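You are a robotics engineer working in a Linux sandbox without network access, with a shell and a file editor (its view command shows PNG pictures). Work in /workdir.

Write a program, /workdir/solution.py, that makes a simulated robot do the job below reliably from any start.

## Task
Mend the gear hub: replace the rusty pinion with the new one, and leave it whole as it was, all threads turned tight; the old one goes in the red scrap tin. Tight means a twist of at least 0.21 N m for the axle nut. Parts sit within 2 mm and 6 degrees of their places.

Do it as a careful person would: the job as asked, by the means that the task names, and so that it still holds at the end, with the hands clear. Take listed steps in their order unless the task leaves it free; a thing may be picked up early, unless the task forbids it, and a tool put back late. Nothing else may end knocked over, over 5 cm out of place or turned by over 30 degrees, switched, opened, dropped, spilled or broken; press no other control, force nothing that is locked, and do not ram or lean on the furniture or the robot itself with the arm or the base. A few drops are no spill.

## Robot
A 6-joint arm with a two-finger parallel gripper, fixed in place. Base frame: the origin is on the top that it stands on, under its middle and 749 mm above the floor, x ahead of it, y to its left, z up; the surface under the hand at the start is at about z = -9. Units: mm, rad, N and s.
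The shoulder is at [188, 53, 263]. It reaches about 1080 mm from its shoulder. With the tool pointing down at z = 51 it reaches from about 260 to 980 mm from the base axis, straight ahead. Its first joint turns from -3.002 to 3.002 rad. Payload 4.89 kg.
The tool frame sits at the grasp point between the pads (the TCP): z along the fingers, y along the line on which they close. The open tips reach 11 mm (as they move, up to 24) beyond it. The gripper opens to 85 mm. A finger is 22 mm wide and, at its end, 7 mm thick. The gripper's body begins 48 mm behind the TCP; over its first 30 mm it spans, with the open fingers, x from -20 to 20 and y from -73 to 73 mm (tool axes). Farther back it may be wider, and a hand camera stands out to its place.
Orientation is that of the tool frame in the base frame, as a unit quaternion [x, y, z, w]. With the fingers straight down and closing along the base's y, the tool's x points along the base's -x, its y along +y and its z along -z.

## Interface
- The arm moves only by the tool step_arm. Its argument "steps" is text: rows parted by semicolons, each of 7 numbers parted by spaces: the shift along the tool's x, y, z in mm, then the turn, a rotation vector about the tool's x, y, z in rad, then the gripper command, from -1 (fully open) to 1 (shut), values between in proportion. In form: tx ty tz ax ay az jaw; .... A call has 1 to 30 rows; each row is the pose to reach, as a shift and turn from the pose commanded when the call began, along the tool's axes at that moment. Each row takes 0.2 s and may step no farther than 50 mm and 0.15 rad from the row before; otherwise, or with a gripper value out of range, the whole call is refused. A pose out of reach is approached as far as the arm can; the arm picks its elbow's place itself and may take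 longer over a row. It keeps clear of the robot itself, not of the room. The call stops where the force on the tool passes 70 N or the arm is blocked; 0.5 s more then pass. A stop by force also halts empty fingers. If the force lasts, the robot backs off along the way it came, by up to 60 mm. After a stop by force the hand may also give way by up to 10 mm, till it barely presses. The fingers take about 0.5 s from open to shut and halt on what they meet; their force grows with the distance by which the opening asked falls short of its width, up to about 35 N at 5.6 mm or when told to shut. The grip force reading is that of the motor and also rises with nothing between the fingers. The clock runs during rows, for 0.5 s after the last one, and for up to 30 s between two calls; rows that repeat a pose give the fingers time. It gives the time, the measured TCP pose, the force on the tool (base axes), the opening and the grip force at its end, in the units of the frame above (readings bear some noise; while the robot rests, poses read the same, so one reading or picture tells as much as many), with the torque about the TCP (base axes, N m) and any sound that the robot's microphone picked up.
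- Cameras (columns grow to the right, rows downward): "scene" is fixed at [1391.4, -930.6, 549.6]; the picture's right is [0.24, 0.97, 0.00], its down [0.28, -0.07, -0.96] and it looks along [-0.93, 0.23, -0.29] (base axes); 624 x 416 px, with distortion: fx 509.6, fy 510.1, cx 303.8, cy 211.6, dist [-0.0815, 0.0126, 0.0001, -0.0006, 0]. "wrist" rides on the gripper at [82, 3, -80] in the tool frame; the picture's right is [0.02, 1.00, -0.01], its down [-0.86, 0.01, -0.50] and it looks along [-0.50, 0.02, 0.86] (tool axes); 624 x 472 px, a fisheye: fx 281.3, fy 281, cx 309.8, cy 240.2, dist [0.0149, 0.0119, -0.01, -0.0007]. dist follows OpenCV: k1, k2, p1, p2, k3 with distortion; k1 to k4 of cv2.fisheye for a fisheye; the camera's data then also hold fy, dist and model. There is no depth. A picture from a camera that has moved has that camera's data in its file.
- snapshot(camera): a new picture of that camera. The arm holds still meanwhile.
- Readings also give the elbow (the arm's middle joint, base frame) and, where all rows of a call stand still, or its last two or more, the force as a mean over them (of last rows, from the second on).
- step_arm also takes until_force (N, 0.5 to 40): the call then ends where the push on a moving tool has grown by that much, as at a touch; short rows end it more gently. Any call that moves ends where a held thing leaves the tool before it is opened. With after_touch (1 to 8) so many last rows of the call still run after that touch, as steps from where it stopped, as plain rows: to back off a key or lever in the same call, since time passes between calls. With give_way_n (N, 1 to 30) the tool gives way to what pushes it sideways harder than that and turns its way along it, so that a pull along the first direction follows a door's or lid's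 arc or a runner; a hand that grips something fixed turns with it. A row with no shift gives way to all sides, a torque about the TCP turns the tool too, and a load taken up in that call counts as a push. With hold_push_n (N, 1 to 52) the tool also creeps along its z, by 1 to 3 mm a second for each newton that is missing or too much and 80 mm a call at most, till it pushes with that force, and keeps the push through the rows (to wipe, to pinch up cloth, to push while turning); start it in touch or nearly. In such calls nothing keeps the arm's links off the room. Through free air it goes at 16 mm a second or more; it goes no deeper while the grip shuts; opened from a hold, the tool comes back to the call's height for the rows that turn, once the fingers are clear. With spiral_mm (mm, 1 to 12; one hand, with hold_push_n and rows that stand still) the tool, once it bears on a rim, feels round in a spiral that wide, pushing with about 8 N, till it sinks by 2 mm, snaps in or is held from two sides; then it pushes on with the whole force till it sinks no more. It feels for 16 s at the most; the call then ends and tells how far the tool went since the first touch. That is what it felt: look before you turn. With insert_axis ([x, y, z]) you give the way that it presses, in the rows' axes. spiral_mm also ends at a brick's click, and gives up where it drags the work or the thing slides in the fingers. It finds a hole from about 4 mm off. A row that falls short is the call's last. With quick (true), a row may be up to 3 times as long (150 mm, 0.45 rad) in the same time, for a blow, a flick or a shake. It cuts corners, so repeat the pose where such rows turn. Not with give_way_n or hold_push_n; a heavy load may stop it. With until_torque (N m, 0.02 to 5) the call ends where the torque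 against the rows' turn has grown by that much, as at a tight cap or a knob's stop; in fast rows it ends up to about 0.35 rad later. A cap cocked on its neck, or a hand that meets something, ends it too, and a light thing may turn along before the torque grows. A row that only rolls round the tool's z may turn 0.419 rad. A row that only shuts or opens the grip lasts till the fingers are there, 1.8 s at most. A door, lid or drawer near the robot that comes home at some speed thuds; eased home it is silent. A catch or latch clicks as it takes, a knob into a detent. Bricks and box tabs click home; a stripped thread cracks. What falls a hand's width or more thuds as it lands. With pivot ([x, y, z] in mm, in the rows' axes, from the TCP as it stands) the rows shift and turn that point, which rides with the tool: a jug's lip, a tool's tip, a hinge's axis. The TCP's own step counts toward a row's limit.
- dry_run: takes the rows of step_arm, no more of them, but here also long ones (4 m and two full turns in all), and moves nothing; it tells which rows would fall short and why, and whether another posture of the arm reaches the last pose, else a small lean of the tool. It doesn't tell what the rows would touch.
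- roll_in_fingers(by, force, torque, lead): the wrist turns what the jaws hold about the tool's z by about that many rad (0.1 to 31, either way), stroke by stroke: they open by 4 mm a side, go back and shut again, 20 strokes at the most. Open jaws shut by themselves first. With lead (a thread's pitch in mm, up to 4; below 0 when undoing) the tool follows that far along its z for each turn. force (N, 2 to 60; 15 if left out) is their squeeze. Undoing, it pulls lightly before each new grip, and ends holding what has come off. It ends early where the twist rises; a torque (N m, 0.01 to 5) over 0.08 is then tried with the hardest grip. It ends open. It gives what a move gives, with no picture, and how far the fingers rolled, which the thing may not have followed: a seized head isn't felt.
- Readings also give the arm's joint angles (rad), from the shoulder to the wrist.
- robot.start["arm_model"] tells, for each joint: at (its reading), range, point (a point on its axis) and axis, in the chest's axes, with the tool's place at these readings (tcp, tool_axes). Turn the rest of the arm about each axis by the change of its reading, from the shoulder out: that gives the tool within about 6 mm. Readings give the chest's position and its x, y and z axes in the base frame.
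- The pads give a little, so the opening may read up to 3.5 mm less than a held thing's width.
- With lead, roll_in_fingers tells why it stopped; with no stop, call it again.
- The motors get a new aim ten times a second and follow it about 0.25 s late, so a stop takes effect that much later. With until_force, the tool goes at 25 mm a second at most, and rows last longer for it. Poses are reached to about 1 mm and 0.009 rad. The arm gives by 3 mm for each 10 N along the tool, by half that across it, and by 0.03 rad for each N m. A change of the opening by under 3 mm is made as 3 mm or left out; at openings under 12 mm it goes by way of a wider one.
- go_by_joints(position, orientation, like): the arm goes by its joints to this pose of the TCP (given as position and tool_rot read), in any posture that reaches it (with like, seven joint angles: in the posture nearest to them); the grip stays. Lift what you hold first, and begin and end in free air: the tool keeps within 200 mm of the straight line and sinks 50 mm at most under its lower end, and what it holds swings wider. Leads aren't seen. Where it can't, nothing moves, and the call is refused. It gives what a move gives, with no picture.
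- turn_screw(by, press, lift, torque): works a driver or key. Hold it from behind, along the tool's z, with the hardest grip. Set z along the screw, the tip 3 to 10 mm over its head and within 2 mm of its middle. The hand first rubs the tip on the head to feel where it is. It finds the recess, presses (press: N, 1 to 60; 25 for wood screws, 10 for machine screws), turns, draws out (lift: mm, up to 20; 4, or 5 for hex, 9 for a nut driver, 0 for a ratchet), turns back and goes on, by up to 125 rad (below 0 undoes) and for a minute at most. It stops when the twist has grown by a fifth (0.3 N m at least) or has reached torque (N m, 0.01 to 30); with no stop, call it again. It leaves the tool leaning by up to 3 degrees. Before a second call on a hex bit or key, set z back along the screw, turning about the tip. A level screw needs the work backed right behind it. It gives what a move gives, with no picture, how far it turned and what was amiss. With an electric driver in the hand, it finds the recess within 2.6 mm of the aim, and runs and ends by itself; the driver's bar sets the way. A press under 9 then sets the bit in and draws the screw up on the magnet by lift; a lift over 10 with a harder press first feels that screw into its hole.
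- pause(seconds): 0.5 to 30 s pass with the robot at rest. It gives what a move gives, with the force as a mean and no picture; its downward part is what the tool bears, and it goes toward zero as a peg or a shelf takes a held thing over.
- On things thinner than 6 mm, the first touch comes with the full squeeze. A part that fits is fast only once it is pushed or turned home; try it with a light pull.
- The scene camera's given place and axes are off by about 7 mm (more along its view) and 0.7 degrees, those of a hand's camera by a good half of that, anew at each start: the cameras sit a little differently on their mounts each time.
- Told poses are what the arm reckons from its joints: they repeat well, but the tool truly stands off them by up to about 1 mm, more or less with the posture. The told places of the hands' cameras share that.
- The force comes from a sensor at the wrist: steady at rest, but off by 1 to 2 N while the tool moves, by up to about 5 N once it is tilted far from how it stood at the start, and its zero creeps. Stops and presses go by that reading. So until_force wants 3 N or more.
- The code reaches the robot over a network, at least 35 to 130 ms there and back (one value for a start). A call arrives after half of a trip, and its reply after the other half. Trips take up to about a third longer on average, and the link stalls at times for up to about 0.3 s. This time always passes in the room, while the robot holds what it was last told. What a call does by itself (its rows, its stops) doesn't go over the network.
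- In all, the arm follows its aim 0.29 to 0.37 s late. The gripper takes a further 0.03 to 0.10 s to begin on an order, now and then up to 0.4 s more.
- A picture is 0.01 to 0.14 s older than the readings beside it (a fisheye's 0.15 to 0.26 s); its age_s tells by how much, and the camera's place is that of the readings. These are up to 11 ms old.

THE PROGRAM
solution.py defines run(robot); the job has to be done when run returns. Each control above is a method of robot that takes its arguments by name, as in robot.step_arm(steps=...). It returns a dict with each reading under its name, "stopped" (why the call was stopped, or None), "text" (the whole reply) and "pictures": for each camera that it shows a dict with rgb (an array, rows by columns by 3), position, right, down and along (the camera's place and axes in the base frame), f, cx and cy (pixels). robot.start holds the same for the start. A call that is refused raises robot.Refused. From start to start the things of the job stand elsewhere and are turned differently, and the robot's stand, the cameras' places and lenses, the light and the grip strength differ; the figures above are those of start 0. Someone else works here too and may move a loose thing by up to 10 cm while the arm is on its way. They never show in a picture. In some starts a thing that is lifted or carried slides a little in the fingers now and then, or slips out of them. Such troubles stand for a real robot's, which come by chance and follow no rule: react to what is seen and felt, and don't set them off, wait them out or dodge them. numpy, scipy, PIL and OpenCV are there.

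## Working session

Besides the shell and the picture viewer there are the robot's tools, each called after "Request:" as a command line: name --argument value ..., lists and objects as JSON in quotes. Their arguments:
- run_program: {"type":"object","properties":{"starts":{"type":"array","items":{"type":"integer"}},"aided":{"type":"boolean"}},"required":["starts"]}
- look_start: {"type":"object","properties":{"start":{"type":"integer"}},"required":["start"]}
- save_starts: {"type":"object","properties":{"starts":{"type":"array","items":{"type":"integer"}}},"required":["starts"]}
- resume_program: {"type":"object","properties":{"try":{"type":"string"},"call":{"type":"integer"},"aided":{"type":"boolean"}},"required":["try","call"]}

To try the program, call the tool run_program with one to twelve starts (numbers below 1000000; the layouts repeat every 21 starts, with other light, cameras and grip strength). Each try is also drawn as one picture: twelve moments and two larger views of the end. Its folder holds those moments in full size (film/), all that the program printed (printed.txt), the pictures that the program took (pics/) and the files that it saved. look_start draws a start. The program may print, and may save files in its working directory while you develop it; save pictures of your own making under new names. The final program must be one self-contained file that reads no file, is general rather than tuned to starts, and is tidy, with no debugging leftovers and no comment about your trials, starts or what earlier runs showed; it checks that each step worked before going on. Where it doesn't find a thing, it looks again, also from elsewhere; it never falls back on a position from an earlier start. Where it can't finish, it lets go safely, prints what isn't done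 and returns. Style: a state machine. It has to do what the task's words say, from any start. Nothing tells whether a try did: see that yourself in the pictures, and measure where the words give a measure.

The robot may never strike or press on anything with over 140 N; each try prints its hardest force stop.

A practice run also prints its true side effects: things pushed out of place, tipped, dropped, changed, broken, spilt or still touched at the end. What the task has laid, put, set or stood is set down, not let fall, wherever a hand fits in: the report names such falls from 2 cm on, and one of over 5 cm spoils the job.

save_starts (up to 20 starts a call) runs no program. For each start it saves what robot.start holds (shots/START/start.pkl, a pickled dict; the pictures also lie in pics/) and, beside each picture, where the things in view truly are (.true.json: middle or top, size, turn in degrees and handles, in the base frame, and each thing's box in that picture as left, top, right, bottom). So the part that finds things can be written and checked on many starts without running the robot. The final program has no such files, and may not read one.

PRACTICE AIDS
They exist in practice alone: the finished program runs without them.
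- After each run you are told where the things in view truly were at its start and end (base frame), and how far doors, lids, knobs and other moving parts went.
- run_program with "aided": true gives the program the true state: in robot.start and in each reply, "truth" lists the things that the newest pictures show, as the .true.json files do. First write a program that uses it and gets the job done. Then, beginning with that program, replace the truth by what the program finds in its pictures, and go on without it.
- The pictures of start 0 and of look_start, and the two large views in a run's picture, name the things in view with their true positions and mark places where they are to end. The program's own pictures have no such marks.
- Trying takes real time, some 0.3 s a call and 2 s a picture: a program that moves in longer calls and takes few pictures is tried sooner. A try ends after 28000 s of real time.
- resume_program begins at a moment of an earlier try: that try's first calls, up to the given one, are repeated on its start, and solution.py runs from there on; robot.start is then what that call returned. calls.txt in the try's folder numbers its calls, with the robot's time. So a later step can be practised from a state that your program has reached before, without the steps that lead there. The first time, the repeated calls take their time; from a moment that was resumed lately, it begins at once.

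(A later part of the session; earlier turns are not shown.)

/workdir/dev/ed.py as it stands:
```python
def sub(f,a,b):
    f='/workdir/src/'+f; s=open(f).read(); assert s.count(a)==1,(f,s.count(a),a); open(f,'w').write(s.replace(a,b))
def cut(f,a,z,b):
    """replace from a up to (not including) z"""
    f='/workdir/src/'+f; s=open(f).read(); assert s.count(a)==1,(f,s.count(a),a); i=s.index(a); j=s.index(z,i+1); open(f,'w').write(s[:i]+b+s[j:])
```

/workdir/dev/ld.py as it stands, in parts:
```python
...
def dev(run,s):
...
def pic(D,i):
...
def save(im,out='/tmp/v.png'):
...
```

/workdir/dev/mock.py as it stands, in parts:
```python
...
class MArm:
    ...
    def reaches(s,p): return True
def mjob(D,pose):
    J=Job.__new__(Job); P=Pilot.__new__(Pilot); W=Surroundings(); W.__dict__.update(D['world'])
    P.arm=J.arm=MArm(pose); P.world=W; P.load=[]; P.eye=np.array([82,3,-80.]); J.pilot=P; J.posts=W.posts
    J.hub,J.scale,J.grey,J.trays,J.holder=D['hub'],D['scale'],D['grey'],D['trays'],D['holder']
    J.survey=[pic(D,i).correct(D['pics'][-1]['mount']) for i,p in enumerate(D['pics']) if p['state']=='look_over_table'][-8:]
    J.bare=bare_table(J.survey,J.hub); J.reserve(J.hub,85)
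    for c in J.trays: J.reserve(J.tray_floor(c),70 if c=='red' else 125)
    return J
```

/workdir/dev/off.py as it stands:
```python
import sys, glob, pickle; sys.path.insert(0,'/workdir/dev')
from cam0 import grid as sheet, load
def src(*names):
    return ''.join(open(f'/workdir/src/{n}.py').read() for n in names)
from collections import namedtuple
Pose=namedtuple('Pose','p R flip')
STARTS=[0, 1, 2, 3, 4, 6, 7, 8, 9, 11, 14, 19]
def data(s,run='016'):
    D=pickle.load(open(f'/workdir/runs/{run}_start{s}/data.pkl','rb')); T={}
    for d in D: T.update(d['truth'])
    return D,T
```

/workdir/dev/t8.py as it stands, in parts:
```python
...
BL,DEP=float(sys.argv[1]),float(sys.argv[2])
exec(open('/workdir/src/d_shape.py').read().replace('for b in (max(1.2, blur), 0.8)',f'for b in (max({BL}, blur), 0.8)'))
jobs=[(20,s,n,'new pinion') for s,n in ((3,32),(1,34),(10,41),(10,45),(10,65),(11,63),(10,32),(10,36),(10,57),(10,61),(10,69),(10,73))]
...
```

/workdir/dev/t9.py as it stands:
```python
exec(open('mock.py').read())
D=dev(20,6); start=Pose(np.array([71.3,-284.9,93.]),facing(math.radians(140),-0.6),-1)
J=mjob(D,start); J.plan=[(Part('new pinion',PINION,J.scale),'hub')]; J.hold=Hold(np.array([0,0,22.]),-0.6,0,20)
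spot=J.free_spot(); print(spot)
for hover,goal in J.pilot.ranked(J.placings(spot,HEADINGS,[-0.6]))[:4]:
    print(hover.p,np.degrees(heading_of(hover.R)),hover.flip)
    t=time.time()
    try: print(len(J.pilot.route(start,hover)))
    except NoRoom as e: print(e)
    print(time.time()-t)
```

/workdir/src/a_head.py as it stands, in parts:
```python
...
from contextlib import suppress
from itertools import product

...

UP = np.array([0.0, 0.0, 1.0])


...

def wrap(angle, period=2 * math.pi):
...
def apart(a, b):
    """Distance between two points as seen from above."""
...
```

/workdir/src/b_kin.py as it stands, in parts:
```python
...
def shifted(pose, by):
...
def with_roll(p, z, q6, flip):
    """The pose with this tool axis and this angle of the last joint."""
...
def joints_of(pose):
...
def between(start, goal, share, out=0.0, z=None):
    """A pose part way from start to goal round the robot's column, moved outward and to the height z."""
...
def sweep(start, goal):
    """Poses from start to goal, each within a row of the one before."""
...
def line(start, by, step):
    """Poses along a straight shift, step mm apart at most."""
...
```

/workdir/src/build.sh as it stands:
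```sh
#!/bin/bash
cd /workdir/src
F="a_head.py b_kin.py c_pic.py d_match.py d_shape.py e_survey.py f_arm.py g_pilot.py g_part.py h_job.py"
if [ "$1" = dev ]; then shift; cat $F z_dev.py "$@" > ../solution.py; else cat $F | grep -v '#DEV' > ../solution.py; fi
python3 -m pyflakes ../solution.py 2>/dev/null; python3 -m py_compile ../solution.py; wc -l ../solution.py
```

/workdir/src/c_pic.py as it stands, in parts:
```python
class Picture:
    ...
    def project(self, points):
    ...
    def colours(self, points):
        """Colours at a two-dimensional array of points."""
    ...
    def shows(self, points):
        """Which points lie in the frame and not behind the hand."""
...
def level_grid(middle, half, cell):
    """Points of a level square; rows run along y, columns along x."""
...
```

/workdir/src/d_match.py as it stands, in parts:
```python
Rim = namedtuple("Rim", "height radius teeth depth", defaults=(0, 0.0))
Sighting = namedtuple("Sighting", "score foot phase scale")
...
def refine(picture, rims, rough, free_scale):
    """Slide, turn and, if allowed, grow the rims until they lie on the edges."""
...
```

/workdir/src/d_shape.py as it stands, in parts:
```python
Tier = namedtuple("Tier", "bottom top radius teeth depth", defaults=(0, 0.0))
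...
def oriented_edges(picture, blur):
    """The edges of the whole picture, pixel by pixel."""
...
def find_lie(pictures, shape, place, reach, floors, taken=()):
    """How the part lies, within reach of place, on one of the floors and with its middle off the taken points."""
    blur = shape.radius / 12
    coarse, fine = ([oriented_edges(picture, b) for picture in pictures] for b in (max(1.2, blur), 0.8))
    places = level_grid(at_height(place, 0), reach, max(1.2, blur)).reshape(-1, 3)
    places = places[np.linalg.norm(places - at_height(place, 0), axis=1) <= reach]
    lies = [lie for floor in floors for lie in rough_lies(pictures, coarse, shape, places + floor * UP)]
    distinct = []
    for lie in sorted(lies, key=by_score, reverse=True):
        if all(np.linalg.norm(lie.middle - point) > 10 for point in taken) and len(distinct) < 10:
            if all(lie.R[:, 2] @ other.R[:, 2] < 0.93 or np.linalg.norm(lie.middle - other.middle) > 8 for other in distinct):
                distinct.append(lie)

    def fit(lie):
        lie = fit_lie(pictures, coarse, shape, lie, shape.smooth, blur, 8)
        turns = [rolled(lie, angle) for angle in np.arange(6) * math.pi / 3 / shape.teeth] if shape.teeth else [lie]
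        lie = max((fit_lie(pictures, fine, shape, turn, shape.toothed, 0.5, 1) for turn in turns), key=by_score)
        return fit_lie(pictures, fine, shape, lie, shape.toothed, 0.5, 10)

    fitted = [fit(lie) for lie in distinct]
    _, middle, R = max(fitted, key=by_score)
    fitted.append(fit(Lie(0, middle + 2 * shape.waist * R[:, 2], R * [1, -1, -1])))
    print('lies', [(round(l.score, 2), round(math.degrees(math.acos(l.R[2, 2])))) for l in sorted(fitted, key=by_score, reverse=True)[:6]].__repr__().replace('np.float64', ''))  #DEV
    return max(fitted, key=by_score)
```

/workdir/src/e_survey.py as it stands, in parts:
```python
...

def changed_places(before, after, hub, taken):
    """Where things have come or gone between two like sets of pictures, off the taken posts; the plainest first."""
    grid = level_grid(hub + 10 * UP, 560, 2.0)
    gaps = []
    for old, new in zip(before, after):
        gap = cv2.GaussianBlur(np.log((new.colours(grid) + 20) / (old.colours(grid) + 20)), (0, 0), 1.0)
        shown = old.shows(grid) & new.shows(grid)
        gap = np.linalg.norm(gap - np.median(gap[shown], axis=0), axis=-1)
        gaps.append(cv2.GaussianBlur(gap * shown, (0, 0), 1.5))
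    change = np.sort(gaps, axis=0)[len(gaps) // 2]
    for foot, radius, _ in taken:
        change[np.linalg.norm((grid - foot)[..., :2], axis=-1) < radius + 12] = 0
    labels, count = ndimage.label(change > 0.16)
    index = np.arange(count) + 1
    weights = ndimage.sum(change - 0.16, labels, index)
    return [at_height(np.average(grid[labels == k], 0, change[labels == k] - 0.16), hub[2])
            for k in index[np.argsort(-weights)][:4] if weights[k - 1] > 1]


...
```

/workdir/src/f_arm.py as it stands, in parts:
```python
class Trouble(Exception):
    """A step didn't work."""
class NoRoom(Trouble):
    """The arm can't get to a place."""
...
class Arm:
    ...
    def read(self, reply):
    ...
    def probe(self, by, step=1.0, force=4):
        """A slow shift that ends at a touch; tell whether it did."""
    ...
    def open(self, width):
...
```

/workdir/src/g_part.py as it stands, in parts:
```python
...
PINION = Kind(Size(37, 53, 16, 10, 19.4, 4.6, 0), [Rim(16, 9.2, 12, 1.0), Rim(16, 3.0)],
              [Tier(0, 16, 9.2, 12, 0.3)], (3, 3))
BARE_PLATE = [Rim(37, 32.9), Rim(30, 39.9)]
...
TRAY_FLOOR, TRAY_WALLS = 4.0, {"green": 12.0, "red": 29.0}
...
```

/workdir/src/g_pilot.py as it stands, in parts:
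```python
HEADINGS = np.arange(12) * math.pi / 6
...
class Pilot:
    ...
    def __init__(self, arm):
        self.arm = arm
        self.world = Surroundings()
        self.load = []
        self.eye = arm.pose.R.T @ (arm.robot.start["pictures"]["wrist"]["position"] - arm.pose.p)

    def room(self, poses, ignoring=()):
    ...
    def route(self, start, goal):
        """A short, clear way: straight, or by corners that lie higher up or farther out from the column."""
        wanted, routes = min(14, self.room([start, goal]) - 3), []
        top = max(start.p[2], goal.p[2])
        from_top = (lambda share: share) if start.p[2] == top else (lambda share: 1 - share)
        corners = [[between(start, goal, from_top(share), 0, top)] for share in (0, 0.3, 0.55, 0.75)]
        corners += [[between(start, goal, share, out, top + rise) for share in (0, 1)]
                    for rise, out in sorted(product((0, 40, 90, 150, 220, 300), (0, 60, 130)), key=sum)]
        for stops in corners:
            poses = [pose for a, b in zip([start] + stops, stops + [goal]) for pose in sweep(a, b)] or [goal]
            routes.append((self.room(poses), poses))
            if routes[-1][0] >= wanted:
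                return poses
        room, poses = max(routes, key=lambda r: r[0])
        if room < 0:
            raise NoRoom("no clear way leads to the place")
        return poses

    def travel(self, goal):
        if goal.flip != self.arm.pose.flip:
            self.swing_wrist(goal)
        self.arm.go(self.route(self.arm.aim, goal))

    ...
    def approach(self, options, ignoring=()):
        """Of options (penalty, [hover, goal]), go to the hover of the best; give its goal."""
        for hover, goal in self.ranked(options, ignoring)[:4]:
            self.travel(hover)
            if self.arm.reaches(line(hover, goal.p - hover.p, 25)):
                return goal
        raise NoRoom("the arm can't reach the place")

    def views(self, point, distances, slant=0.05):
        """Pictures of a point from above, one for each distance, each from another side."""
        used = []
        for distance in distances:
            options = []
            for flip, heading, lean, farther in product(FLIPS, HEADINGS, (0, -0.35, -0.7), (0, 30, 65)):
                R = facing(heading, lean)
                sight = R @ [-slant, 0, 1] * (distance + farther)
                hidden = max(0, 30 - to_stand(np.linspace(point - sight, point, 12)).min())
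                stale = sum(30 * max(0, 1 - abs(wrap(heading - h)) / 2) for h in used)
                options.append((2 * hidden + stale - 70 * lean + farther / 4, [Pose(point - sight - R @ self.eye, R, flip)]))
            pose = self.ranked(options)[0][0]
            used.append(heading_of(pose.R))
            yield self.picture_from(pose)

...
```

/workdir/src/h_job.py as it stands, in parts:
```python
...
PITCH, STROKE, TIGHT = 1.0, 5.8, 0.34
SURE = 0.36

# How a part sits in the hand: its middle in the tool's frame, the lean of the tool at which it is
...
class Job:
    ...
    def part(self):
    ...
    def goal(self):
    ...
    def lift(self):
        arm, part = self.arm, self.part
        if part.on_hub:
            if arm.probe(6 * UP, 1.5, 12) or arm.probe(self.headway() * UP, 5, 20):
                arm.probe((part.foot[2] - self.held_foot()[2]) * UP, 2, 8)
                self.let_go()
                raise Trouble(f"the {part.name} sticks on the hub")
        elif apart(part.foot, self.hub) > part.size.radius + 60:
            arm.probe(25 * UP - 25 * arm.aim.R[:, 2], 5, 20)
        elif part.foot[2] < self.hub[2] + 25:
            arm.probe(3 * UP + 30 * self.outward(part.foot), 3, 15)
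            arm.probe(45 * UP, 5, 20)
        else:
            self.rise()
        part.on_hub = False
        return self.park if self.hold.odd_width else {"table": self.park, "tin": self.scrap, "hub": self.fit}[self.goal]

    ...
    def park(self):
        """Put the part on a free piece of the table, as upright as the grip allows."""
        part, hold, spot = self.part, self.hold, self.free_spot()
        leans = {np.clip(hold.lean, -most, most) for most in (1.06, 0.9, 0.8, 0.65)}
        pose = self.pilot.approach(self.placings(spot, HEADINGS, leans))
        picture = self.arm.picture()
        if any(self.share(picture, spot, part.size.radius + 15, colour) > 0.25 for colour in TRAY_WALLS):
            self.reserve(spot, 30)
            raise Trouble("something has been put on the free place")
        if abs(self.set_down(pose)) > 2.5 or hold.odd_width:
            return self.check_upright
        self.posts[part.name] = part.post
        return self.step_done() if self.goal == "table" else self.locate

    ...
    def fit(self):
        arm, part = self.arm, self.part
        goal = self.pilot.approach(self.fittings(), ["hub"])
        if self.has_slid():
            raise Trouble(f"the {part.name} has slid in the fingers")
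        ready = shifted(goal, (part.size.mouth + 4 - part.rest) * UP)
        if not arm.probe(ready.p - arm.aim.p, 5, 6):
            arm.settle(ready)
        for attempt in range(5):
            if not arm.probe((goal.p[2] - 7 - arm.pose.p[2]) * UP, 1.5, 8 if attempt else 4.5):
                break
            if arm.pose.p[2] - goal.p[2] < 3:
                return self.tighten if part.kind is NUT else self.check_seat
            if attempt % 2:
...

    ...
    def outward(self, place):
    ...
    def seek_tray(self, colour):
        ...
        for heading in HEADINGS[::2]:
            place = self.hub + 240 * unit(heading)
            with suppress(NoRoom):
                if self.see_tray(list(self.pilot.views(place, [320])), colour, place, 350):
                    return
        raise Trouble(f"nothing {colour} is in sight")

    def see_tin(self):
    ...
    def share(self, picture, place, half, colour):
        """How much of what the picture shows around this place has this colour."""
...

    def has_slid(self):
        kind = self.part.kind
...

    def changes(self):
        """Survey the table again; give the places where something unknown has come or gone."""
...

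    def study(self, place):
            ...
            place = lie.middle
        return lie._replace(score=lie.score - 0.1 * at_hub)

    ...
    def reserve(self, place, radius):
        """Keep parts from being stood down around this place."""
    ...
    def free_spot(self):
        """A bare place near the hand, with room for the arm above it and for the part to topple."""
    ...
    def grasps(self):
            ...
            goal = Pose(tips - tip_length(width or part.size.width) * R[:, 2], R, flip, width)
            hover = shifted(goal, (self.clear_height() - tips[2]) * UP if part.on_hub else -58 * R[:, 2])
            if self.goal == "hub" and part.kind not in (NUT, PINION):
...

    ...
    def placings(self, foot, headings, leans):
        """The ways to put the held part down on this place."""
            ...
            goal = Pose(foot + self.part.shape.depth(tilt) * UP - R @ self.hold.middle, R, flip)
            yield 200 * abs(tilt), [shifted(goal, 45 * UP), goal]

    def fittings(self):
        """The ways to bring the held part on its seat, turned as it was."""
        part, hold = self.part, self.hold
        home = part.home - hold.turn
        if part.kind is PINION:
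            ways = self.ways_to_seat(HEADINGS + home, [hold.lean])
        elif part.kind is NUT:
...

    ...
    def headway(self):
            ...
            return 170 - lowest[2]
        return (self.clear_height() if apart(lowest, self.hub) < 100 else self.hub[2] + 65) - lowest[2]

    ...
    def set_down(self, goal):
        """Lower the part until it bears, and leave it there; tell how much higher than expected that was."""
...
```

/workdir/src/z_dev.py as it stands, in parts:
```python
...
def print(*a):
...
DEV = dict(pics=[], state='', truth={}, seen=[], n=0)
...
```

```bash
cd /workdir/runs && awk '/== locate sprocket/{f=1} /== locate carrier/{if(f)exit} f' 020_start11/log.txt | cut -c1-140 | sed 's/ e\[[^]]*\]//; s/ r[0-9]* h/ h/' ; grep -E 'in hand' 020_start*/log.txt | grep -v true | cut -c1-100 | sort -k4,4 -k3,3 | awk '{print}' | head -50
```

```text
== locate sprocket
    . 179 n1  p[ 303.8 -305.3   80.5] h-90 F[0.2, -0.4, -0.2] T-0.02 w44.7 q6 -2.82 
    . 182 n10  p[ 318.  -106.   158.6] h-60 F[0.4, -0.9, 0.3] T0.0 w44.7 q6 -2.98 
  seen 0.55 moved [ 0.37 -0.19] phase 3.2 pic 17 [('sprocket', [-0.2, -0.7, -1.1], -163.0, 0)]
== grasp sprocket
    . 184 n4  p[ 348.  -170.2  151.1] h-90 F[0.3, 0.1, 0.2] T0.0 w44.7 q6 -2.52 
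    . 186 n6 until_f=8 p[ 348.  -169.7  122.5] h-90 F[0.7, -0.1, 0.2] T0.0 w44.7 q6 -2.52 
    . 187 n1  p[ 348.7 -170.3  122.6] h-90 F[0.1, -0.1, 0.8] T0.0 w44.7 q6 -2.52 
    . 190 n7 until_f=5 p[ 348.9 -170.9  110.7] h-90 F[0.3, -0.3, 1.1] T0.01 w44.7 q6 -2.52 
    . 191 n1  p[ 348.6 -170.4  110.4] h-90 F[0.7, -0.5, 0.9] T0.02 w44.7 q6 -2.51 
    . 192 n1  p[ 348.8 -170.5  110.5] h-90 F[1.1, -0.4, 0.7] T0.01 w44.7 q6 -2.51 
    . 192 n1  p[ 348.6 -170.2  109.9] h-90 F[0.3, -0.2, 0.4] T0.0 w44.7 q6 -2.52 
    . 194 n1  p[ 348.6 -170.3  110. ] h-90 F[0.7, -0.2, 0.8] T0.0 w32.7 q6 -2.52 
== lift sprocket
    . 195 n4 until_f=12 p[ 348.8 -170.2  115.5] h-90 F[0.4, -0.4, -1.1] T-0.01 w32.7 q6 -2.52 
    . 197 n8 until_f=20 p[ 348.  -170.5  154.9] h-90 F[0.0, -0.7, -0.4] T-0.03 w0.0 q6 -2.52 row 8: the held thing left the t
lift: the part left the fingers
== search sprocket
    . 198 n1  p[ 348.  -170.6  155.1] h-90 F[0.4, -0.7, -0.5] T-0.03 w45.3 q6 -2.52 
    . 200 n3  p[ 355.1 -100.2  158.6] h-90 F[0.6, -0.7, 0.2] T-0.02 w45.3 q6 -2.34 
== locate sprocket
    . 202 n1  p[ 354.9 -100.4  158.6] h-90 F[0.2, -0.9, 0.1] T-0.01 w45.3 q6 -2.34 
  seen 0.54 moved [0.95 0.66] phase 0.3 pic 19 [('sprocket', [0.5, -0.9, -1.1], -166.0, 0)]
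== grasp sprocket
    . 203 n3  p[ 348.3 -170.5  150. ] h-90 F[0.3, 0.0, 0.8] T0.0 w45.3 q6 -2.52 
    . 206 n6 until_f=8 p[ 348.6 -170.2  122.3] h-90 F[1.0, -0.6, 0.8] T0.0 w45.3 q6 -2.51 
    . 208 n7 until_f=5 p[ 348.9 -170.4  110.6] h-90 F[0.4, 0.2, 1.1] T0.01 w45.3 q6 -2.51 
    . 209 n1  p[ 348.9 -170.4  110.6] h-90 F[0.5, -0.1, 0.9] T-0.01 w32.7 q6 -2.51 
== lift sprocket
    . 211 n4 until_f=12 p[ 348.7 -170.1  116.3] h-90 F[0.4, -0.6, -1.3] T-0.01 w32.7 q6 -2.51 
    . 213 n8 until_f=20 p[ 348.7 -170.   156.2] h-90 F[0.3, 0.1, -1.1] T-0.03 w32.7 q6 -2.51 
== park sprocket
    . 215 n9  p[387.  -70.7 151.2] h-73 F[0.2, -0.6, -0.1] T0.0 w0.0 q6 -2.49 row 5: the held thing left the tool; the comman
park: the part left the fingers
== search sprocket
    . 216 n1  p[387.1 -70.6 151. ] h-73 F[0.0, -0.8, -0.1] T-0.01 w45.3 q6 -2.49 
    . 218 n1  p[387.1 -70.5 151. ] h-73 F[-0.4, -0.8, 0.1] T-0.01 w85.2 q6 -2.49 
    . 219 n2  p[390.7 -64.9 102.4] h-60 F[0.3, 0.2, 0.6] T0.01 w85.2 q6 -2.69 
    . 226 n27  p[380.4 -72.7 102.6] h90 F[0.5, 0.1, 0.7] T-0.01 w85.2 q6 0.93 
    . 230 n15  p[391.9 -74.1 102.4] h-150 F[0.0, -0.3, 0.4] T-0.01 w85.2 q6 -1.15 
    . 235 n19  p[379.7 -68.5 102.5] h60 F[0.8, -0.8, 0.5] T-0.01 w85.2 q6 1.46 
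lies [((-0.02), 115), ((-0.02), 66), ((-0.08), 123), ((-0.09), 65), ((-0.09), 111), ((-0.1), 92)]
  LIE -0.02 [-12.  70.  32.] tilt 115 pic 20 true [ 39. 205.   7.] 180
    . 246 n12  p[ 352.5 -169.7  350.8] h-31 F[0.4, -0.3, 0.3] T-0.03 w85.2 q6 2.75 
    . 249 n6  p[ 352.5 -169.4  400. ] h14 F[0.7, -0.3, -1.0] T-0.02 w85.2 q6 1.97 
    . 251 n6  p[ 352.6 -169.5  349.6] h59 F[0.9, -0.5, 0.9] T0.0 w85.2 q6 1.18 
    . 253 n6  p[ 352.9 -169.7  400. ] h104 F[0.7, -0.4, -0.4] T-0.02 w85.2 q6 0.40 
    . 256 n6  p[ 353.2 -169.8  349.7] h149 F[0.5, -0.2, 1.1] T0.0 w85.2 q6 -0.39 
    . 258 n6  p[ 352.9 -169.5  399.8] h-166 F[0.7, -0.7, 0.4] T-0.03 w85.2 q6 -1.17 
    . 261 n6  p[ 352.8 -169.3  349.5] h-121 F[0.2, 0.2, 1.1] T0.0 w85.2 q6 -1.96 
    . 263 n6  p[ 352.8 -169.4  399.8] h-76 F[0.6, 0.5, -0.5] T-0.02 w85.2 q6 -2.75 
green score 0.15
red score 0.71
    . 268 n13  p[388.1  41.8 102.5] h-30 F[0.3, -0.8, 1.1] T0.0 w85.2 q6 -2.90 
    . 272 n15  p[392.3  30.8 102.2] h-150 F[0.1, 0.2, 0.6] T0.0 w85.2 q6 -0.84 
    . 277 n15  p[380.2  32.8 102.6] h90 F[0.6, -0.9, 0.2] T-0.01 w85.2 q6 1.24 
    . 278 n1  p[380.3  32.8 102.6] h90 F[0.8, -0.8, 0.3] T-0.01 w85.2 q6 1.24 
lies [((0.64), 180), ((0.64), 180), ((0.64), 180), ((0.38), 0), ((0.38), 0), ((0.35), 2)]
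  LIE 0.64 [ 39. 206.   6.] tilt 180 pic 32 true [ 39. 205.   7.] 180
== grasp sprocket
    . 289 n8  p[413.2  -8.9  49.2] h120 F[1.8, -1.7, 1.2] T0.09 w85.2 q6 0.25 
    . 290 n1  p[413.2  -8.9  49.2] h120 F[1.5, -1.8, 1.4] T0.04 w85.2 q6 0.26 
    . 292 n7 until_f=8 p[399.7  13.4  28.3] h120 F[2.4, -1.7, 1.2] T0.14 w85.2 q6 0.27 
    . 293 n1  p[400.6  14.2  28.3] h120 F[2.2, -1.8, 1.4] T0.11 w85.2 q6 0.27 
    . 294 n1  p[400.6  14.2  28.3] h120 F[2.0, -1.9, 1.3] T0.09 w85.2 q6 0.27 
    . 295 n1  p[401.3  13.7  28.3] h120 F[2.1, -1.9, 1.3] T0.1 w85.2 q6 0.27 
    . 299 n13 until_f=5 p[391.8  29.3  13.2] h120 F[2.7, -1.6, 1.3] T0.17 w85.2 q6 0.28 
    . 300 n1  p[391.   29.9  13.2] h120 F[3.1, -1.9, 1.1] T0.2 w85.2 q6 0.29 
    . 301 n1  p[390.9  29.9  13.2] h120 F[2.7, -2.1, 0.8] T0.13 w85.2 q6 0.28 
    . 302 n1  p[391.   29.8  13.2] h120 F[2.7, -2.3, 1.2] T0.11 w69.9 q6 0.28 
== lift sprocket
    . 305 n9 until_f=20 p[400.6  13.1  53.5] h120 F[2.6, -1.2, -0.7] T0.16 w69.9 q6 0.27 
== park sprocket
    . 309 n17  p[383.9  69.6  75.2] h120 F[-2.1, 0.6, -1.6] T0.13 w69.9 q6 1.28 
  true in hand [9.72 0.18 7.56] tilt 83 yaw -147.0
share green 0.0
share red 0.0
    . 312 n7 until_f=6 p[384.6  69.4  42.2] h120 F[-1.7, 0.4, -0.5] T0.13 w69.9 q6 1.28 
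    . 315 n17 until_f=4 p[384.7  69.3  32.4] h120 F[-1.8, 0.1, 0.5] T0.13 w69.9 q6 1.28 row 12: force was asked; the commande
down 2.25
    . 316 n1  p[384.7  69.3  32.3] h120 F[-2.1, 0.3, 0.2] T0.16 w84.3 q6 1.28 
    . 318 n7 until_f=20 p[372.   91.5  56.3] h120 F[-1.5, 0.6, -0.3] T0.07 w84.3 q6 1.40 
    . 320 n4 until_f=20 p[372.   91.5  72.9] h120 F[-2.3, 0.3, -1.0] T0.15 w84.3 q6 1.40 
== check_upright sprocket
    . 321 n1  p[372.1  91.5  73. ] h120 F[-2.0, 0.7, -0.7] T0.1 w84.3 q6 1.40 
    . 323 n8  p[386.6  52.8 103. ] h90 F[0.1, 0.3, 0.6] T-0.02 w84.3 q6 1.31 
    . 327 n15  p[398.3  50.  102.5] h-150 F[0.0, -0.3, 0.9] T-0.01 w84.3 q6 -0.78 
    . 332 n15  p[394.   61.4 102.3] h-30 F[1.0, -1.0, 0.2] T-0.01 w84.3 q6 -2.85 
    . 333 n1  p[394.2  61.2 102.3] h-30 F[0.6, -0.7, 0.2] T-0.02 w84.3 q6 -2.84 
lies [((0.91), 1), ((0.91), 1), ((0.91), 0), ((0.91), 0), ((0.74), 180), ((0.74), 180)]
  LIE 0.91 [ 23. 256.   6.] tilt 1 pic 37 true [ 23. 255.   7.] 0
    . 342 n2  p[372.4  91.9 102. ] h-30 F[1.0, -0.7, 0.2] T-0.01 w84.3 q6 -2.76 
    . 346 n15  p[376.6  80.7 102.3] h-150 F[0.6, 0.9, 0.5] T0.0 w84.3 q6 -0.70 
    . 351 n15  p[365.2  83.3 102.3] h90 F[1.5, -0.2, 0.3] T0.0 w84.3 q6 1.40 
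    . 352 n1  p[365.2  83.3 102.3] h90 F[1.0, -0.2, 0.3] T0.0 w84.3 q6 1.40 
lies [((0.94), 0), ((0.79), 180), ((0.79), 180), ((0.79), 180), ((0.79), 180), ((0.78), 180)]
  LIE 0.94 [ 23. 256.   5.] tilt 0 pic 41 true [ 23. 255.   7.] 0
020_start1/log.txt:in hand sprocket 0.25 [ 7.72  0.76 -0.01] -7.9
020_start1/log.txt:in hand shell 0.28 [-1.66  0.62 -0.01] -0.2
020_start0/log.txt:in hand sprocket 0.28 [ 0.06  0.21 -0.  ] 8.8
020_start10/log.txt:in hand shell 0.31 [-2.11  0.31 -0.01] -1.2
020_start3/log.txt:in hand shell 0.31 [-1.21  0.4  -0.01] -4.5
020_start3/log.txt:in hand sprocket 0.31 [ 0.56  0.51 -0.01] -3.4
020_start1/log.txt:in hand carrier 0.32 [-0.97  0.02 -0.01] -0.3
020_start0/log.txt:in hand shell 0.32 [-2.36  0.29  0.  ] -0.8
020_start10/log.txt:in hand carrier 0.34 [-2.75 -0.48 -0.01] 1.0
020_start10/log.txt:in hand sprocket 0.34 [-0.4   0.13  0.  ] -7.5
020_start3/log.txt:in hand carrier 0.36 [-0.63  0.12 -0.  ] -0.9
020_start11/log.txt:in hand shell 0.39 [-0.57  0.12 -0.01] -1.3
020_start11/log.txt:in hand sprocket 0.43 [-0.56 -0.09 -0.  ] -2.2
020_start0/log.txt:in hand carrier 0.45 [-2.16  0.44 -0.01] -1.6
020_start1/log.txt:in hand nut 0.48 [-0.73 -0.36 -0.01] 158.2
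020_start11/log.txt:in hand carrier 0.49 [-1.01 -0.34  0.  ] 1.8
020_start3/log.txt:in hand nut 0.56 [ 0.14  0.03 -0.  ] -176.7
020_start0/log.txt:in hand nut 0.57 [-2.33 -0.26  0.02] 178.4
020_start10/log.txt:in hand nut 0.62 [-1.49 -0.53  0.  ] -143.6
020_start11/log.txt:in hand nut 0.63 [-1.06 -0.21  0.01] 157.2
020_start0/log.txt:in hand new pinion 0.45 [-0.98  0.23  0.19] -0.1
020_start1/log.txt:in hand new pinion 0.46 [-0.38 -0.02  0.07] 0.9
020_start10/log.txt:in hand new pinion 0.33 [-1.06 -0.45  0.2 ] 0.5
020_start11/log.txt:in hand new pinion 0.43 [-1.12 -0.12  0.23] -0.0
020_start3/log.txt:in hand new pinion 0.47 [ 0.5  -0.16 -0.1 ] -0.1
020_start0/log.txt:in hand gear ring 0.5 [-2.75 -0.35 -0.01] 0.7
020_start1/log.txt:in hand gear ring 0.3 [-1.69 -0.07  0.  ] 1.0
020_start10/log.txt:in hand gear ring 0.47 [-1.13 -0.05 -0.  ] -0.8
020_start11/log.txt:in hand gear ring 0.5 [-2.16 -0.26 -0.01] 0.6
020_start3/log.txt:in hand gear ring 0.35 [-0.61 -0.05  0.  ] 1.4
```

```bash
cd /workdir/dev && cat > e1.py <<'E'
exec(open('ed.py').read())
sub('a_head.py','from itertools import product','from itertools import product, takewhile')
sub('g_part.py','[Tier(0, 16, 9.2, 12, 0.3)]','[Tier(0, 16, 9.2, 12, 0.7)]')
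sub('d_shape.py','''    blur = shape.radius / 12
    coarse, fine = ([oriented_edges(picture, b) for picture in pictures] for b in (max(1.2, blur), 0.8))''','''    blur = shape.radius / 12
    coarse = [oriented_edges(picture, max(2 if shape.teeth else 1.2, blur)) for picture in pictures]
    fine = [oriented_edges(picture, 0.8) for picture in pictures]''')
cut('g_pilot.py','''        wanted, routes = min(14''','''    def travel(self''','''        wanted, top = min(14, self.room([start, goal]) - 3), max(start.p[2], goal.p[2])
        corners = [[between(start, goal, share if start.p[2] == top else 1 - share, 0, top)] for share in (0, 0.3, 0.55, 0.75)]
        corners += [[between(start, goal, share, out, top + rise) for share in (0, 1)]
                    for rise, out in sorted(product((0, 40, 90, 150, 220), (0, 60, 130)), key=sum)]
        for stops in corners:
            poses = [pose for a, b in zip([start] + stops, stops + [goal]) for pose in sweep(a, b)] or [goal]
            if all(self.room([pose]) >= wanted for pose in poses):
                return poses
        return self.detour(start, goal, min(wanted, 10))

    def detour(self, start, goal, wanted):
        """A clear way round random corners, grown from both ends until they meet."""
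        trees, rolls = ([[start]], [[goal]]), sorted(joints_of(pose)[5] for pose in (start, goal))
        for _ in range(300):
            share, out, z, q6, *slant = self.chance.uniform([-0.1, -60, 60, rolls[0] - 0.7, -0.3, -0.3],
                                                            [1.1, 220, 360, rolls[1] + 0.7, 0.3, 0.3])
            axis = np.r_[slant, -1] / math.hypot(*slant, 1)
            corner, arrived = with_roll(between(start, goal, share, out, z).p, axis, np.clip(q6, -3, 3), goal.flip), 0
            for tree in trees:
                way = min(tree, key=lambda way: np.linalg.norm(way[-1].p - corner.p) + 5 * len(way))
                poses = sweep(way[-1], corner)
                tree.append(way + list(takewhile(lambda pose: self.room([pose]) >= wanted, poses)))
                arrived += len(tree[-1]) == len(way + poses)
            if arrived == 2:
                return trees[0][-1][1:] + trees[1][-1][-2::-1]
        raise NoRoom("no clear way leads to the place")

''')
sub('g_pilot.py','''        self.load = []
''','''        self.load = []
        self.chance = np.random.default_rng(0)
''')
sub('g_pilot.py','''abs(wrap(heading - h)) / 2) for h in used)''','''abs(wrap(heading - h)) * len(distances) / 6.2) for h in used)''')
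sub('g_pilot.py','''            self.travel(hover)
            if self.arm.reaches(line(hover, goal.p - hover.p, 25)):
                return goal
''','''            with suppress(NoRoom):
                self.travel(hover)
                if self.arm.reaches(line(hover, goal.p - hover.p, 25)):
                    return goal
''')
E
python3 e1.py && python3 t9.py; cd ../runs; grep -h 'true in hand' 01[78]_start*/log.txt 020_start*/log.txt | sed 's/\[ */[/' | awk '{gsub(/[\[\]]/,""); if ($4>1.6||$4<-1.6||$5>1.6||$5<-1.6||$6>1||$6<-3||$8>1) print}'; grep -h '^  seen' 020_start*/log.txt | sed "s/.*seen \([0-9.]*\).*\[('\([a-z ]*\)'.*/\2 \1/" | sort | awk '{k=$0; sub(/ [0-9.]*$/,"",k); a[k]=a[k]" "$NF} END{for(k in a) print k, a[k]}'
```

```text
[471.95 -45.73  -1.5 ]
[478.16 -34.97  70.06] 239.99999999999997 -1
  true in hand -1.41  0.61 -0.06 tilt 11 yaw 121.0
  true in hand 2.87 0.29 2.14 tilt 20 yaw -55.0
  true in hand -2.53 -0.19  1.42 tilt 11 yaw -55.0
  true in hand -1.98  0.45  0.8  tilt 11 yaw -45.0
  true in hand -2.2   0.18  1.57 tilt 11 yaw -121.0
  true in hand 1.03 0.86 0.12 tilt 26 yaw 80.0
  true in hand 9.72 0.18 7.56 tilt 83 yaw -147.0
  true in hand -0.28 -0.71  1.86 tilt 0 yaw -105.0
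new pinion  0.46 0.47 0.61 0.64 0.64 0.67 0.68 0.68 0.69 0.70 0.73 0.75 0.76
hub shell  0.37 0.41 0.48 0.49 0.49 0.51 0.52 0.52 0.54 0.57 0.58 0.61 0.63 0.64 0.66 0.68 0.68 0.70 0.71
hub holder  0.50 0.50 0.50 0.50 0.50 0.51 0.51 0.51 0.51 0.52 0.52 0.52 0.53 0.54 0.54 0.55 0.55 0.61 0.62 0.62 0.62 0.63 0.63 0.64 0.65 0.68 0.69
sprocket  0.51 0.54 0.54 0.55 0.55 0.56 0.59 0.60 0.62 0.63 0.64 0.65 0.65 0.65 0.66 0.67 0.70 0.71
axle nut  0.66 0.71 0.72 0.72 0.74 0.75 0.75 0.76 0.76 0.79 0.81
gear ring  0.53 0.57 0.58 0.59 0.59 0.60 0.60 0.60 0.61 0.61 0.62 0.64 0.65 0.65 0.66 0.66 0.69 0.69
sprocket carrier  0.40 0.44 0.47 0.48 0.50 0.51 0.51 0.51 0.51 0.51 0.52 0.55 0.55 0.55 0.56 0.56Traceback (most recent call last):
  File "/workdir/dev/t9.py", line 8, in <module>
    try: print(len(J.pilot.route(start,hover)))
                   ~~~~~~~~~~~~~^^^^^^^^^^^^^
  File "<string>", line 801, in route
  File "<string>", line 807, in detour
AttributeError: 'Pilot' object has no attribute 'chance'
```

```bash
cd /workdir/dev && sed -i 's/P.load=\[\];/P.load=[]; P.chance=np.random.default_rng(0);/' mock.py && python3 t9.py; cat > t10.py <<'E'
exec(open('ld.py').read())
ims=[]
for s in (0,1,3,6,10,11):
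    D=dev(20,s)
    for e in D['seen']:
        if e[0]=='lie': continue
        i,rims,foot,seen=e; seen=Sighting(*seen)
        if seen.score<0.475:
            P=pic(D,i); rims=[Rim(*r) for r in rims]
            per=[round(refine(P,[r],seen,False).score,2) for r in rims]
            print(s,i,D['pics'][i]['state'],round(seen.score,2),per)
            c=P.project(seen.foot+UP*rims[0].height).astype(int)
            ims.append(cv2.resize(np.pad(P.rgb,((100,100),(100,100),(0,0)))[c[1]:c[1]+200,c[0]:c[0]+200],None,fx=1.5,fy=1.5))
while len(ims)%4: ims.append(ims[0]*0)
save(np.vstack([np.hstack(ims[k:k+4]) for k in range(0,len(ims),4)]))
E
python3 t10.py
```

```text
[471.95 -45.73  -1.5 ]
[478.16 -34.97  70.06] 239.99999999999997 -1
38
0.30492067337036133
[461.19 -51.94  70.06] 29.999999999999993 -1
48
0.5417594909667969
[465.74 -34.97  70.06] -59.999999999999986 -1
37
0.32278966903686523
[465.74 -56.48  70.06] 59.999999999999986 1
27
0.1082155704498291
3 44 locate shell 0.37 [np.float64(0.43), np.float64(0.42), np.float64(0.3)]
3 45 locate shell 0.41 [np.float64(0.5), np.float64(0.52), np.float64(0.48)]
10 78 locate new pinion 0.46 [np.float64(0.38), np.float64(0.54)]
10 91 locate sprocket 0.44 [np.float64(0.6), np.float64(0.41)]
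11 45 locate carrier 0.4 [np.float64(0.61), np.float64(0.35)]
11 61 locate new pinion 0.47 [np.float64(0.39), np.float64(0.55)]
11 80 locate sprocket 0.47 [np.float64(0.64), np.float64(0.42)]
```

View /tmp/v.png

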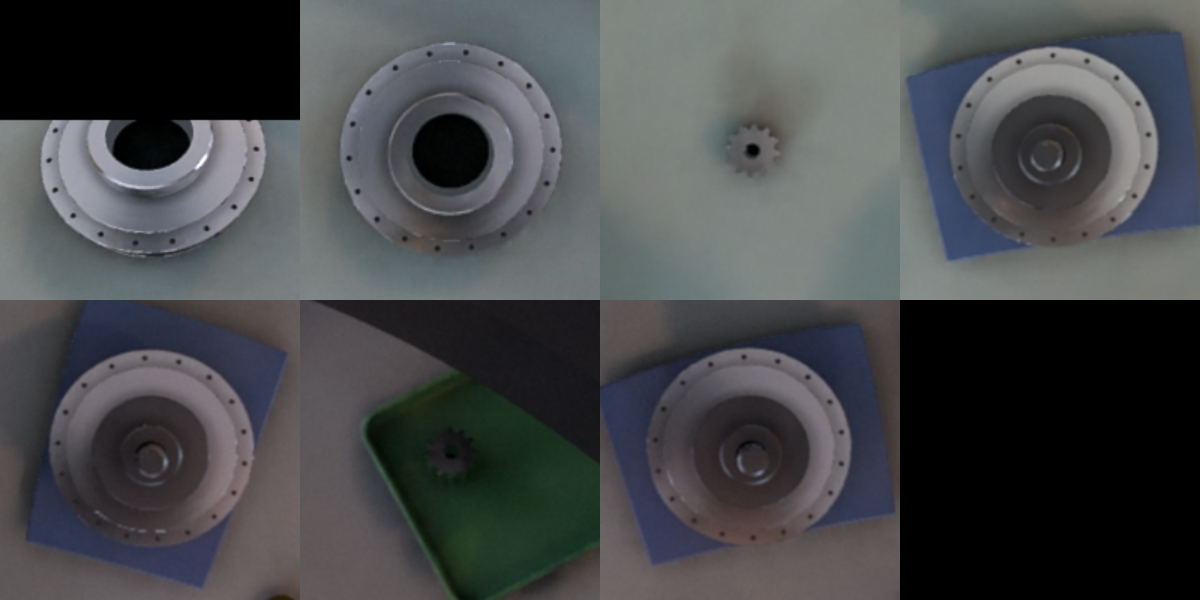

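```bash
cd /workdir/runs && grep -v '^    \.' 020_start3/log.txt | grep -E -A4 'park shell|locate shell' | cut -c1-150; cd ../dev; cat > mv.py <<'E'
exec(open('ld.py').read())
import sys,glob
for run in sys.argv[1:]:
  for d in sorted(glob.glob(f'/workdir/runs/{int(run):03d}_start*')):
    s=int(d.split('start')[1]); D=dev(int(run),s); last={}
    for i,p in enumerate(D['pics']):
        for n,x in p['truth'].items():
            if 'centre' not in x or n=='pinion': continue
            if n in last and apart(last[n][0],x['centre'])>6:
                j=last[n][1]; short=n.split()[-1]
                if not any(short in D['pics'][k]['state'] and not D['pics'][k]['state'].startswith('locate') for k in range(j,i+1)):
                    print(run,s,n,last[n][0],x['centre'],j,D['pics'][j]['state'],'->',i,p['state'])
            last[n]=(x['centre'],i)
E
python3 mv.py 20 18
```

```text
== locate shell
  seen 0.52 moved [-0.21 -0.14] phase -0.2 pic 21 [('hub shell', [-0.4, -0.1, -0.3], -104.0, 0)]
== grasp shell
== lift shell
== park shell
  true in hand [0.34 0.46 0.2 ] tilt 1 yaw -44.0
share green 0.0
share red 0.0
down 0.28
--
== locate shell
  seen 0.60 moved [-0.49 -0.18] phase -0.0 pic 43 [('gear ring', [-0.8, -0.0, 0.1], -104.0, 0)]
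  seen 0.37 moved [ 65.68 -32.19] phase -0.5 pic 44 [('hub shell', [-0.8, -0.3, -0.2], -42.0, 0)]
  seen 0.41 moved [-0.13  0.26] phase -0.8 pic 45 [('hub shell', [-0.9, -0.1, -0.2], -42.0, 0)]
== grasp shell
20 0 orange half [-155.0, -905.0, 172.0] [-210.0, -955.0, 172.0] 28 scrap rusty pinion -> 29 locate new pinion
20 0 orange half [-210.0, -955.0, 172.0] [-155.0, -905.0, 172.0] 33 locate gear ring -> 35 fit gear ring
20 0 orange half [-155.0, -905.0, 172.0] [-210.0, -955.0, 172.0] 35 fit gear ring -> 36 locate shell
20 0 orange half [-210.0, -955.0, 172.0] [-155.0, -905.0, 172.0] 36 locate shell -> 38 fit shell
20 0 orange half [-155.0, -905.0, 172.0] [-210.0, -955.0, 172.0] 38 fit shell -> 39 locate carrier
20 0 orange half [-210.0, -955.0, 172.0] [-155.0, -905.0, 172.0] 39 locate carrier -> 41 fit carrier
20 0 orange half [-155.0, -905.0, 172.0] [-210.0, -955.0, 172.0] 41 fit carrier -> 42 locate sprocket
20 0 orange half [-210.0, -955.0, 172.0] [-155.0, -905.0, 172.0] 42 locate sprocket -> 44 fit sprocket
20 1 orange half [416.0, -701.0, 179.0] [420.0, -778.0, 179.0] 22 park carrier -> 26 park gear ring
20 1 orange half [420.0, -778.0, 179.0] [416.0, -701.0, 179.0] 26 park gear ring -> 33 park new pinion
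20 1 orange half [416.0, -701.0, 179.0] [420.0, -778.0, 179.0] 37 check_upright new pinion -> 39 locate new pinion
20 1 orange half [420.0, -778.0, 179.0] [416.0, -701.0, 179.0] 43 locate gear ring -> 44 search gear ring
20 1 orange half [416.0, -701.0, 179.0] [420.0, -778.0, 179.0] 44 search gear ring -> 45 search gear ring
20 1 orange half [420.0, -778.0, 179.0] [416.0, -701.0, 179.0] 45 search gear ring -> 46 search gear ring
20 1 orange half [416.0, -701.0, 179.0] [420.0, -778.0, 179.0] 47 search gear ring -> 49 locate gear ring
20 10 orange half [539.0, -702.0, 174.0] [545.0, -775.0, 174.0] 13 measure_hub -> 16 park nut
20 10 orange half [545.0, -775.0, 174.0] [539.0, -702.0, 174.0] 16 park nut -> 24 park gear ring
20 10 gear ring [281.0, -444.0, 10.0] [338.0, -483.0, 10.0] 40 park new pinion -> 41 check_upright new pinion
20 10 orange half [539.0, -702.0, 174.0] [545.0, -775.0, 174.0] 46 search new pinion -> 57 search new pinion
20 10 orange half [545.0, -775.0, 174.0] [539.0, -702.0, 174.0] 60 search new pinion -> 66 search new pinion
20 10 orange half [539.0, -702.0, 174.0] [545.0, -775.0, 174.0] 81 locate gear ring -> 82 locate gear ring
20 10 orange half [545.0, -775.0, 174.0] [539.0, -702.0, 174.0] 83 locate gear ring -> 84 fit gear ring
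20 10 orange half [539.0, -702.0, 174.0] [545.0, -775.0, 174.0] 94 locate nut -> 95 locate nut
20 10 orange half [545.0, -775.0, 174.0] [539.0, -702.0, 174.0] 95 locate nut -> 96 fit nut
20 11 orange half [446.0, -694.0, 173.0] [433.0, -622.0, 173.0] 16 park nut -> 45 locate carrier
20 11 orange half [433.0, -622.0, 173.0] [446.0, -694.0, 173.0] 45 locate carrier -> 46 park carrier
20 11 orange half [446.0, -694.0, 173.0] [433.0, -622.0, 173.0] 46 park carrier -> 47 locate shell
20 11 orange half [433.0, -622.0, 173.0] [446.0, -694.0, 173.0] 62 park new pinion -> 63 check_upright new pinion
20 11 orange half [446.0, -694.0, 173.0] [433.0, -622.0, 173.0] 64 check_upright new pinion -> 65 check_upright new pinion
20 11 orange half [433.0, -622.0, 173.0] [446.0, -694.0, 173.0] 77 locate carrier -> 78 locate carrier
20 11 orange half [446.0, -694.0, 173.0] [433.0, -622.0, 173.0] 78 locate carrier -> 80 locate sprocket
20 11 orange half [433.0, -622.0, 173.0] [446.0, -694.0, 173.0] 83 locate nut -> 84 locate nut
20 3 orange half [703.0, -267.0, 179.0] [759.0, -317.0, 179.0] 16 park nut -> 20 park carrier
20 3 hub shell [431.0, 287.0, 25.0] [497.0, 255.0, 25.0] 24 park gear ring -> 25 locate rusty pinion
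20 3 orange half [759.0, -317.0, 179.0] [703.0, -267.0, 179.0] 20 park carrier -> 26 locate rusty pinion
20 3 orange half [703.0, -267.0, 179.0] [759.0, -317.0, 179.0] 46 fit shell -> 49 search carrier
20 3 orange half [759.0, -317.0, 179.0] [703.0, -267.0, 179.0] 54 locate carrier -> 55 fit carrier
20 3 orange half [703.0, -267.0, 179.0] [759.0, -317.0, 179.0] 58 fit sprocket -> 59 locate nut
20 3 orange half [759.0, -317.0, 179.0] [703.0, -267.0, 179.0] 60 locate nut -> 61 fit nut
20 6 orange half [357.0, -708.0, 180.0] [362.0, -783.0, 180.0] 16 park nut -> 20 park carrier
18 0 orange half [-155.0, -905.0, 172.0] [-210.0, -955.0, 172.0] 27 scrap rusty pinion -> 32 check_seat new pinion
18 0 orange half [-210.0, -955.0, 172.0] [-155.0, -905.0, 172.0] 32 check_seat new pinion -> 34 fit gear ring
18 0 orange half [-155.0, -905.0, 172.0] [-210.0, -955.0, 172.0] 36 fit shell -> 37 locate shell
18 0 orange half [-210.0, -955.0, 172.0] [-155.0, -905.0, 172.0] 37 locate shell -> 38 fit shell
18 0 orange half [-155.0, -905.0, 172.0] [-210.0, -955.0, 172.0] 38 fit shell -> 40 fit carrier
18 8 gear ring [665.0, -656.0, 12.0] [669.0, -628.0, 12.0] 34 locate gear ring -> 35 locate gear ring
```

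```bash
cd /workdir/dev && cat > t11.py <<'E'
exec(open('ld.py').read())
def uneven(image,cell):
    shade = cv2.GaussianBlur(np.log(image + 8), (0, 0), 1.5)
    slopes = np.array(np.gradient(shade, cell, axis=(0, 1)))
    light = np.linalg.norm(slopes.mean(-1), axis=0)
    hue = np.linalg.norm(slopes - slopes.mean(-1, keepdims=True), axis=(0, 3))
    return light+3*hue
def sharp(image):
    s=np.log(image+20); return np.linalg.norm(cv2.GaussianBlur(s,(0,0),1)-cv2.GaussianBlur(s,(0,0),3),axis=-1)
for s in (0,1,3,10,11):
    D=dev(20,s); out=[]
    for e in D['seen']:
        if e[0]=='lie': continue
        i,rims,foot,seen=e; seen=Sighting(*seen)
        if apart(seen.foot,D['hub'])<20 or apart(seen.foot,D['trays']['green'].mean(0))<60 or apart(foot,seen.foot)>10: continue
        P=pic(D,i); R=max(r[1] for r in rims)*1.35+14
        if R>50: continue
        g=level_grid(seen.foot,70,1.0); d=np.linalg.norm(g-seen.foot,axis=-1); u=sharp(P.colours(g))
        out.append('%s %.3f/%.2f'%(D['pics'][i]['state'][7:10],u[(d>R)&(d<60)].max(),u[d<R].max()))
    print(s,out)
E
python3 t11.py
```

```text
0 ['car 0.038/0.74', 'nut 0.046/0.83']
1 ['new 0.033/1.72', 'car 0.096/0.76', 'nut 0.018/0.92']
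3 ['new 0.341/1.92', 'car 0.357/0.81', 'nut 0.033/1.07']
10 ['new 0.025/1.78', 'car 0.033/0.86', 'nut 0.034/1.00']
11 ['new 0.063/1.68', 'car 0.043/0.83', 'nut 0.083/0.84']
```

```bash
cd /workdir/dev && cat > e2.py <<'E'
exec(open('ed.py').read())
sub('e_survey.py','''def changed_places(''','''def is_bare(picture, spot, radius, held, girth):
    """Whether the picture shows only even table within radius of spot, beside a thing of this girth at held."""
    grid = level_grid(spot, radius + 8, 1.0)
    shade = np.log(picture.colours(grid) + 20)
    detail = np.linalg.norm(cv2.GaussianBlur(shade, (0, 0), 1) - cv2.GaussianBlur(shade, (0, 0), 3), axis=-1)
    rays = grid - picture.place
    beside = np.linalg.norm(np.cross(rays, held - picture.place), axis=-1) > girth * np.linalg.norm(rays, axis=-1)
    print('detail', detail[beside & picture.shows(grid) & (np.linalg.norm(grid - spot, axis=-1) < radius)].max(initial=0).round(2))  #DEV
    return (detail[beside & picture.shows(grid) & (np.linalg.norm(grid - spot, axis=-1) < radius)] < 0.25).all()


def changed_places(''')
sub('h_job.py','''SURE = 0.36
''','''CARRY = 68  # the height over the table that clears all loose parts
SURE = 0.34
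''')
cut('h_job.py','''        part, hold, spot = self.part, self.hold, self.free_spot()''','''        if abs(self.set_down(pose))''','''        part, hold = self.part, self.hold
        leans = {np.clip(hold.lean, -most, most) for most in (1.06, 0.9, 0.8, 0.65)}
        pose = self.pilot.approach(self.placings(self.see_free_spot(), HEADINGS, leans))
''')
sub('h_job.py','''        if self.has_slid():
            raise Trouble(f"the {part.name} has slid in the fingers")
''','''        arm.picture()  #DEV
''')
cut('h_job.py','''    def has_slid(self)''','''    def changes(self)''','''    def see_free_spot(self):
        """A place for the held part that a new picture shows to be still bare."""
        size = self.part.size
        for _ in range(5):
            spot = self.free_spot()
            picture = next(self.pilot.views(spot, [240], -0.05))
            held = self.arm.pose.p + self.arm.pose.R @ self.hold.middle
            if is_bare(picture, spot, size.radius + 15, held, math.hypot(size.radius, size.height / 2) + 5):
                if all(self.share(picture, spot, size.radius + 15, colour) < 0.25 for colour in TRAY_WALLS):
                    return spot
            self.reserve(spot, 10)
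        raise Trouble("things have been put on the free places")

''')
sub('h_job.py','''            arm.probe(25 * UP - 25 * arm.aim.R[:, 2], 5, 20)
        elif part.foot[2] < self.hub[2] + 25:
            arm.probe(3 * UP + 30 * self.outward(part.foot), 3, 15)
            arm.probe(45 * UP, 5, 20)
''','''            arm.probe((CARRY - 22) * UP - 25 * arm.aim.R[:, 2], 5, 20)
        elif part.foot[2] < self.hub[2] + 25:
            arm.probe(3 * UP + 30 * self.outward(part.foot), 3, 15)
            arm.probe(CARRY * UP, 5, 20)
''')
sub('h_job.py','shifted(goal, 45 * UP), goal]','shifted(goal, CARRY * UP), goal]')
sub('h_job.py','else self.hub[2] + 65) - lowest[2]','else self.hub[2] + CARRY) - lowest[2]')
sub('h_job.py','if part.on_hub else -58 * R[:, 2])','if part.on_hub else -CARRY * R[:, 2])')
sub('h_job.py','score=lie.score - 0.1 * at_hub)','score=lie.score - 0.1 * at_hub + 0.1 * (self.part.kind is PINION))')
E
python3 e2.py && cd ../src && ./build.sh dev && cat > ../dev/sm.sh <<'E'
#!/bin/bash
# summary of a run
for d in /workdir/runs/$1_start*; do echo "#### ${d##*/} $(grep -o '^    \. [0-9]*' $d/log.txt | tail -1) $(tail -1 $d/log.txt | cut -c1-40)"; awk '/^==/{st=$0} /^[a-z_]+: |LIE|Trace|Error|DROP|OFFSET/{print "  [" substr(st,4) "] " $0} /spiral/{print "  [" substr(st,4) "] spiral"} /^detail/{if($2>0.15)print "  [" substr(st,4) "] " $0} /^  seen/{if($2<0.42)print "  [" substr(st,4) "] " substr($0,1,60)} /^down/{if($2>2||$2<-2)print "  [" substr(st,4) "] " $0}' $d/log.txt | cut -c1-170 | uniq -c | sed 's/^ *1 / /' | head -${2:-30}; done
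E
chmod +x ../dev/sm.sh; sed -i "s/if 'centre' not in x or n=='pinion'/if 'centre' not in x or n in ('pinion','orange half')/" ../dev/mv.py
```

```text
1776 ../solution.py
```

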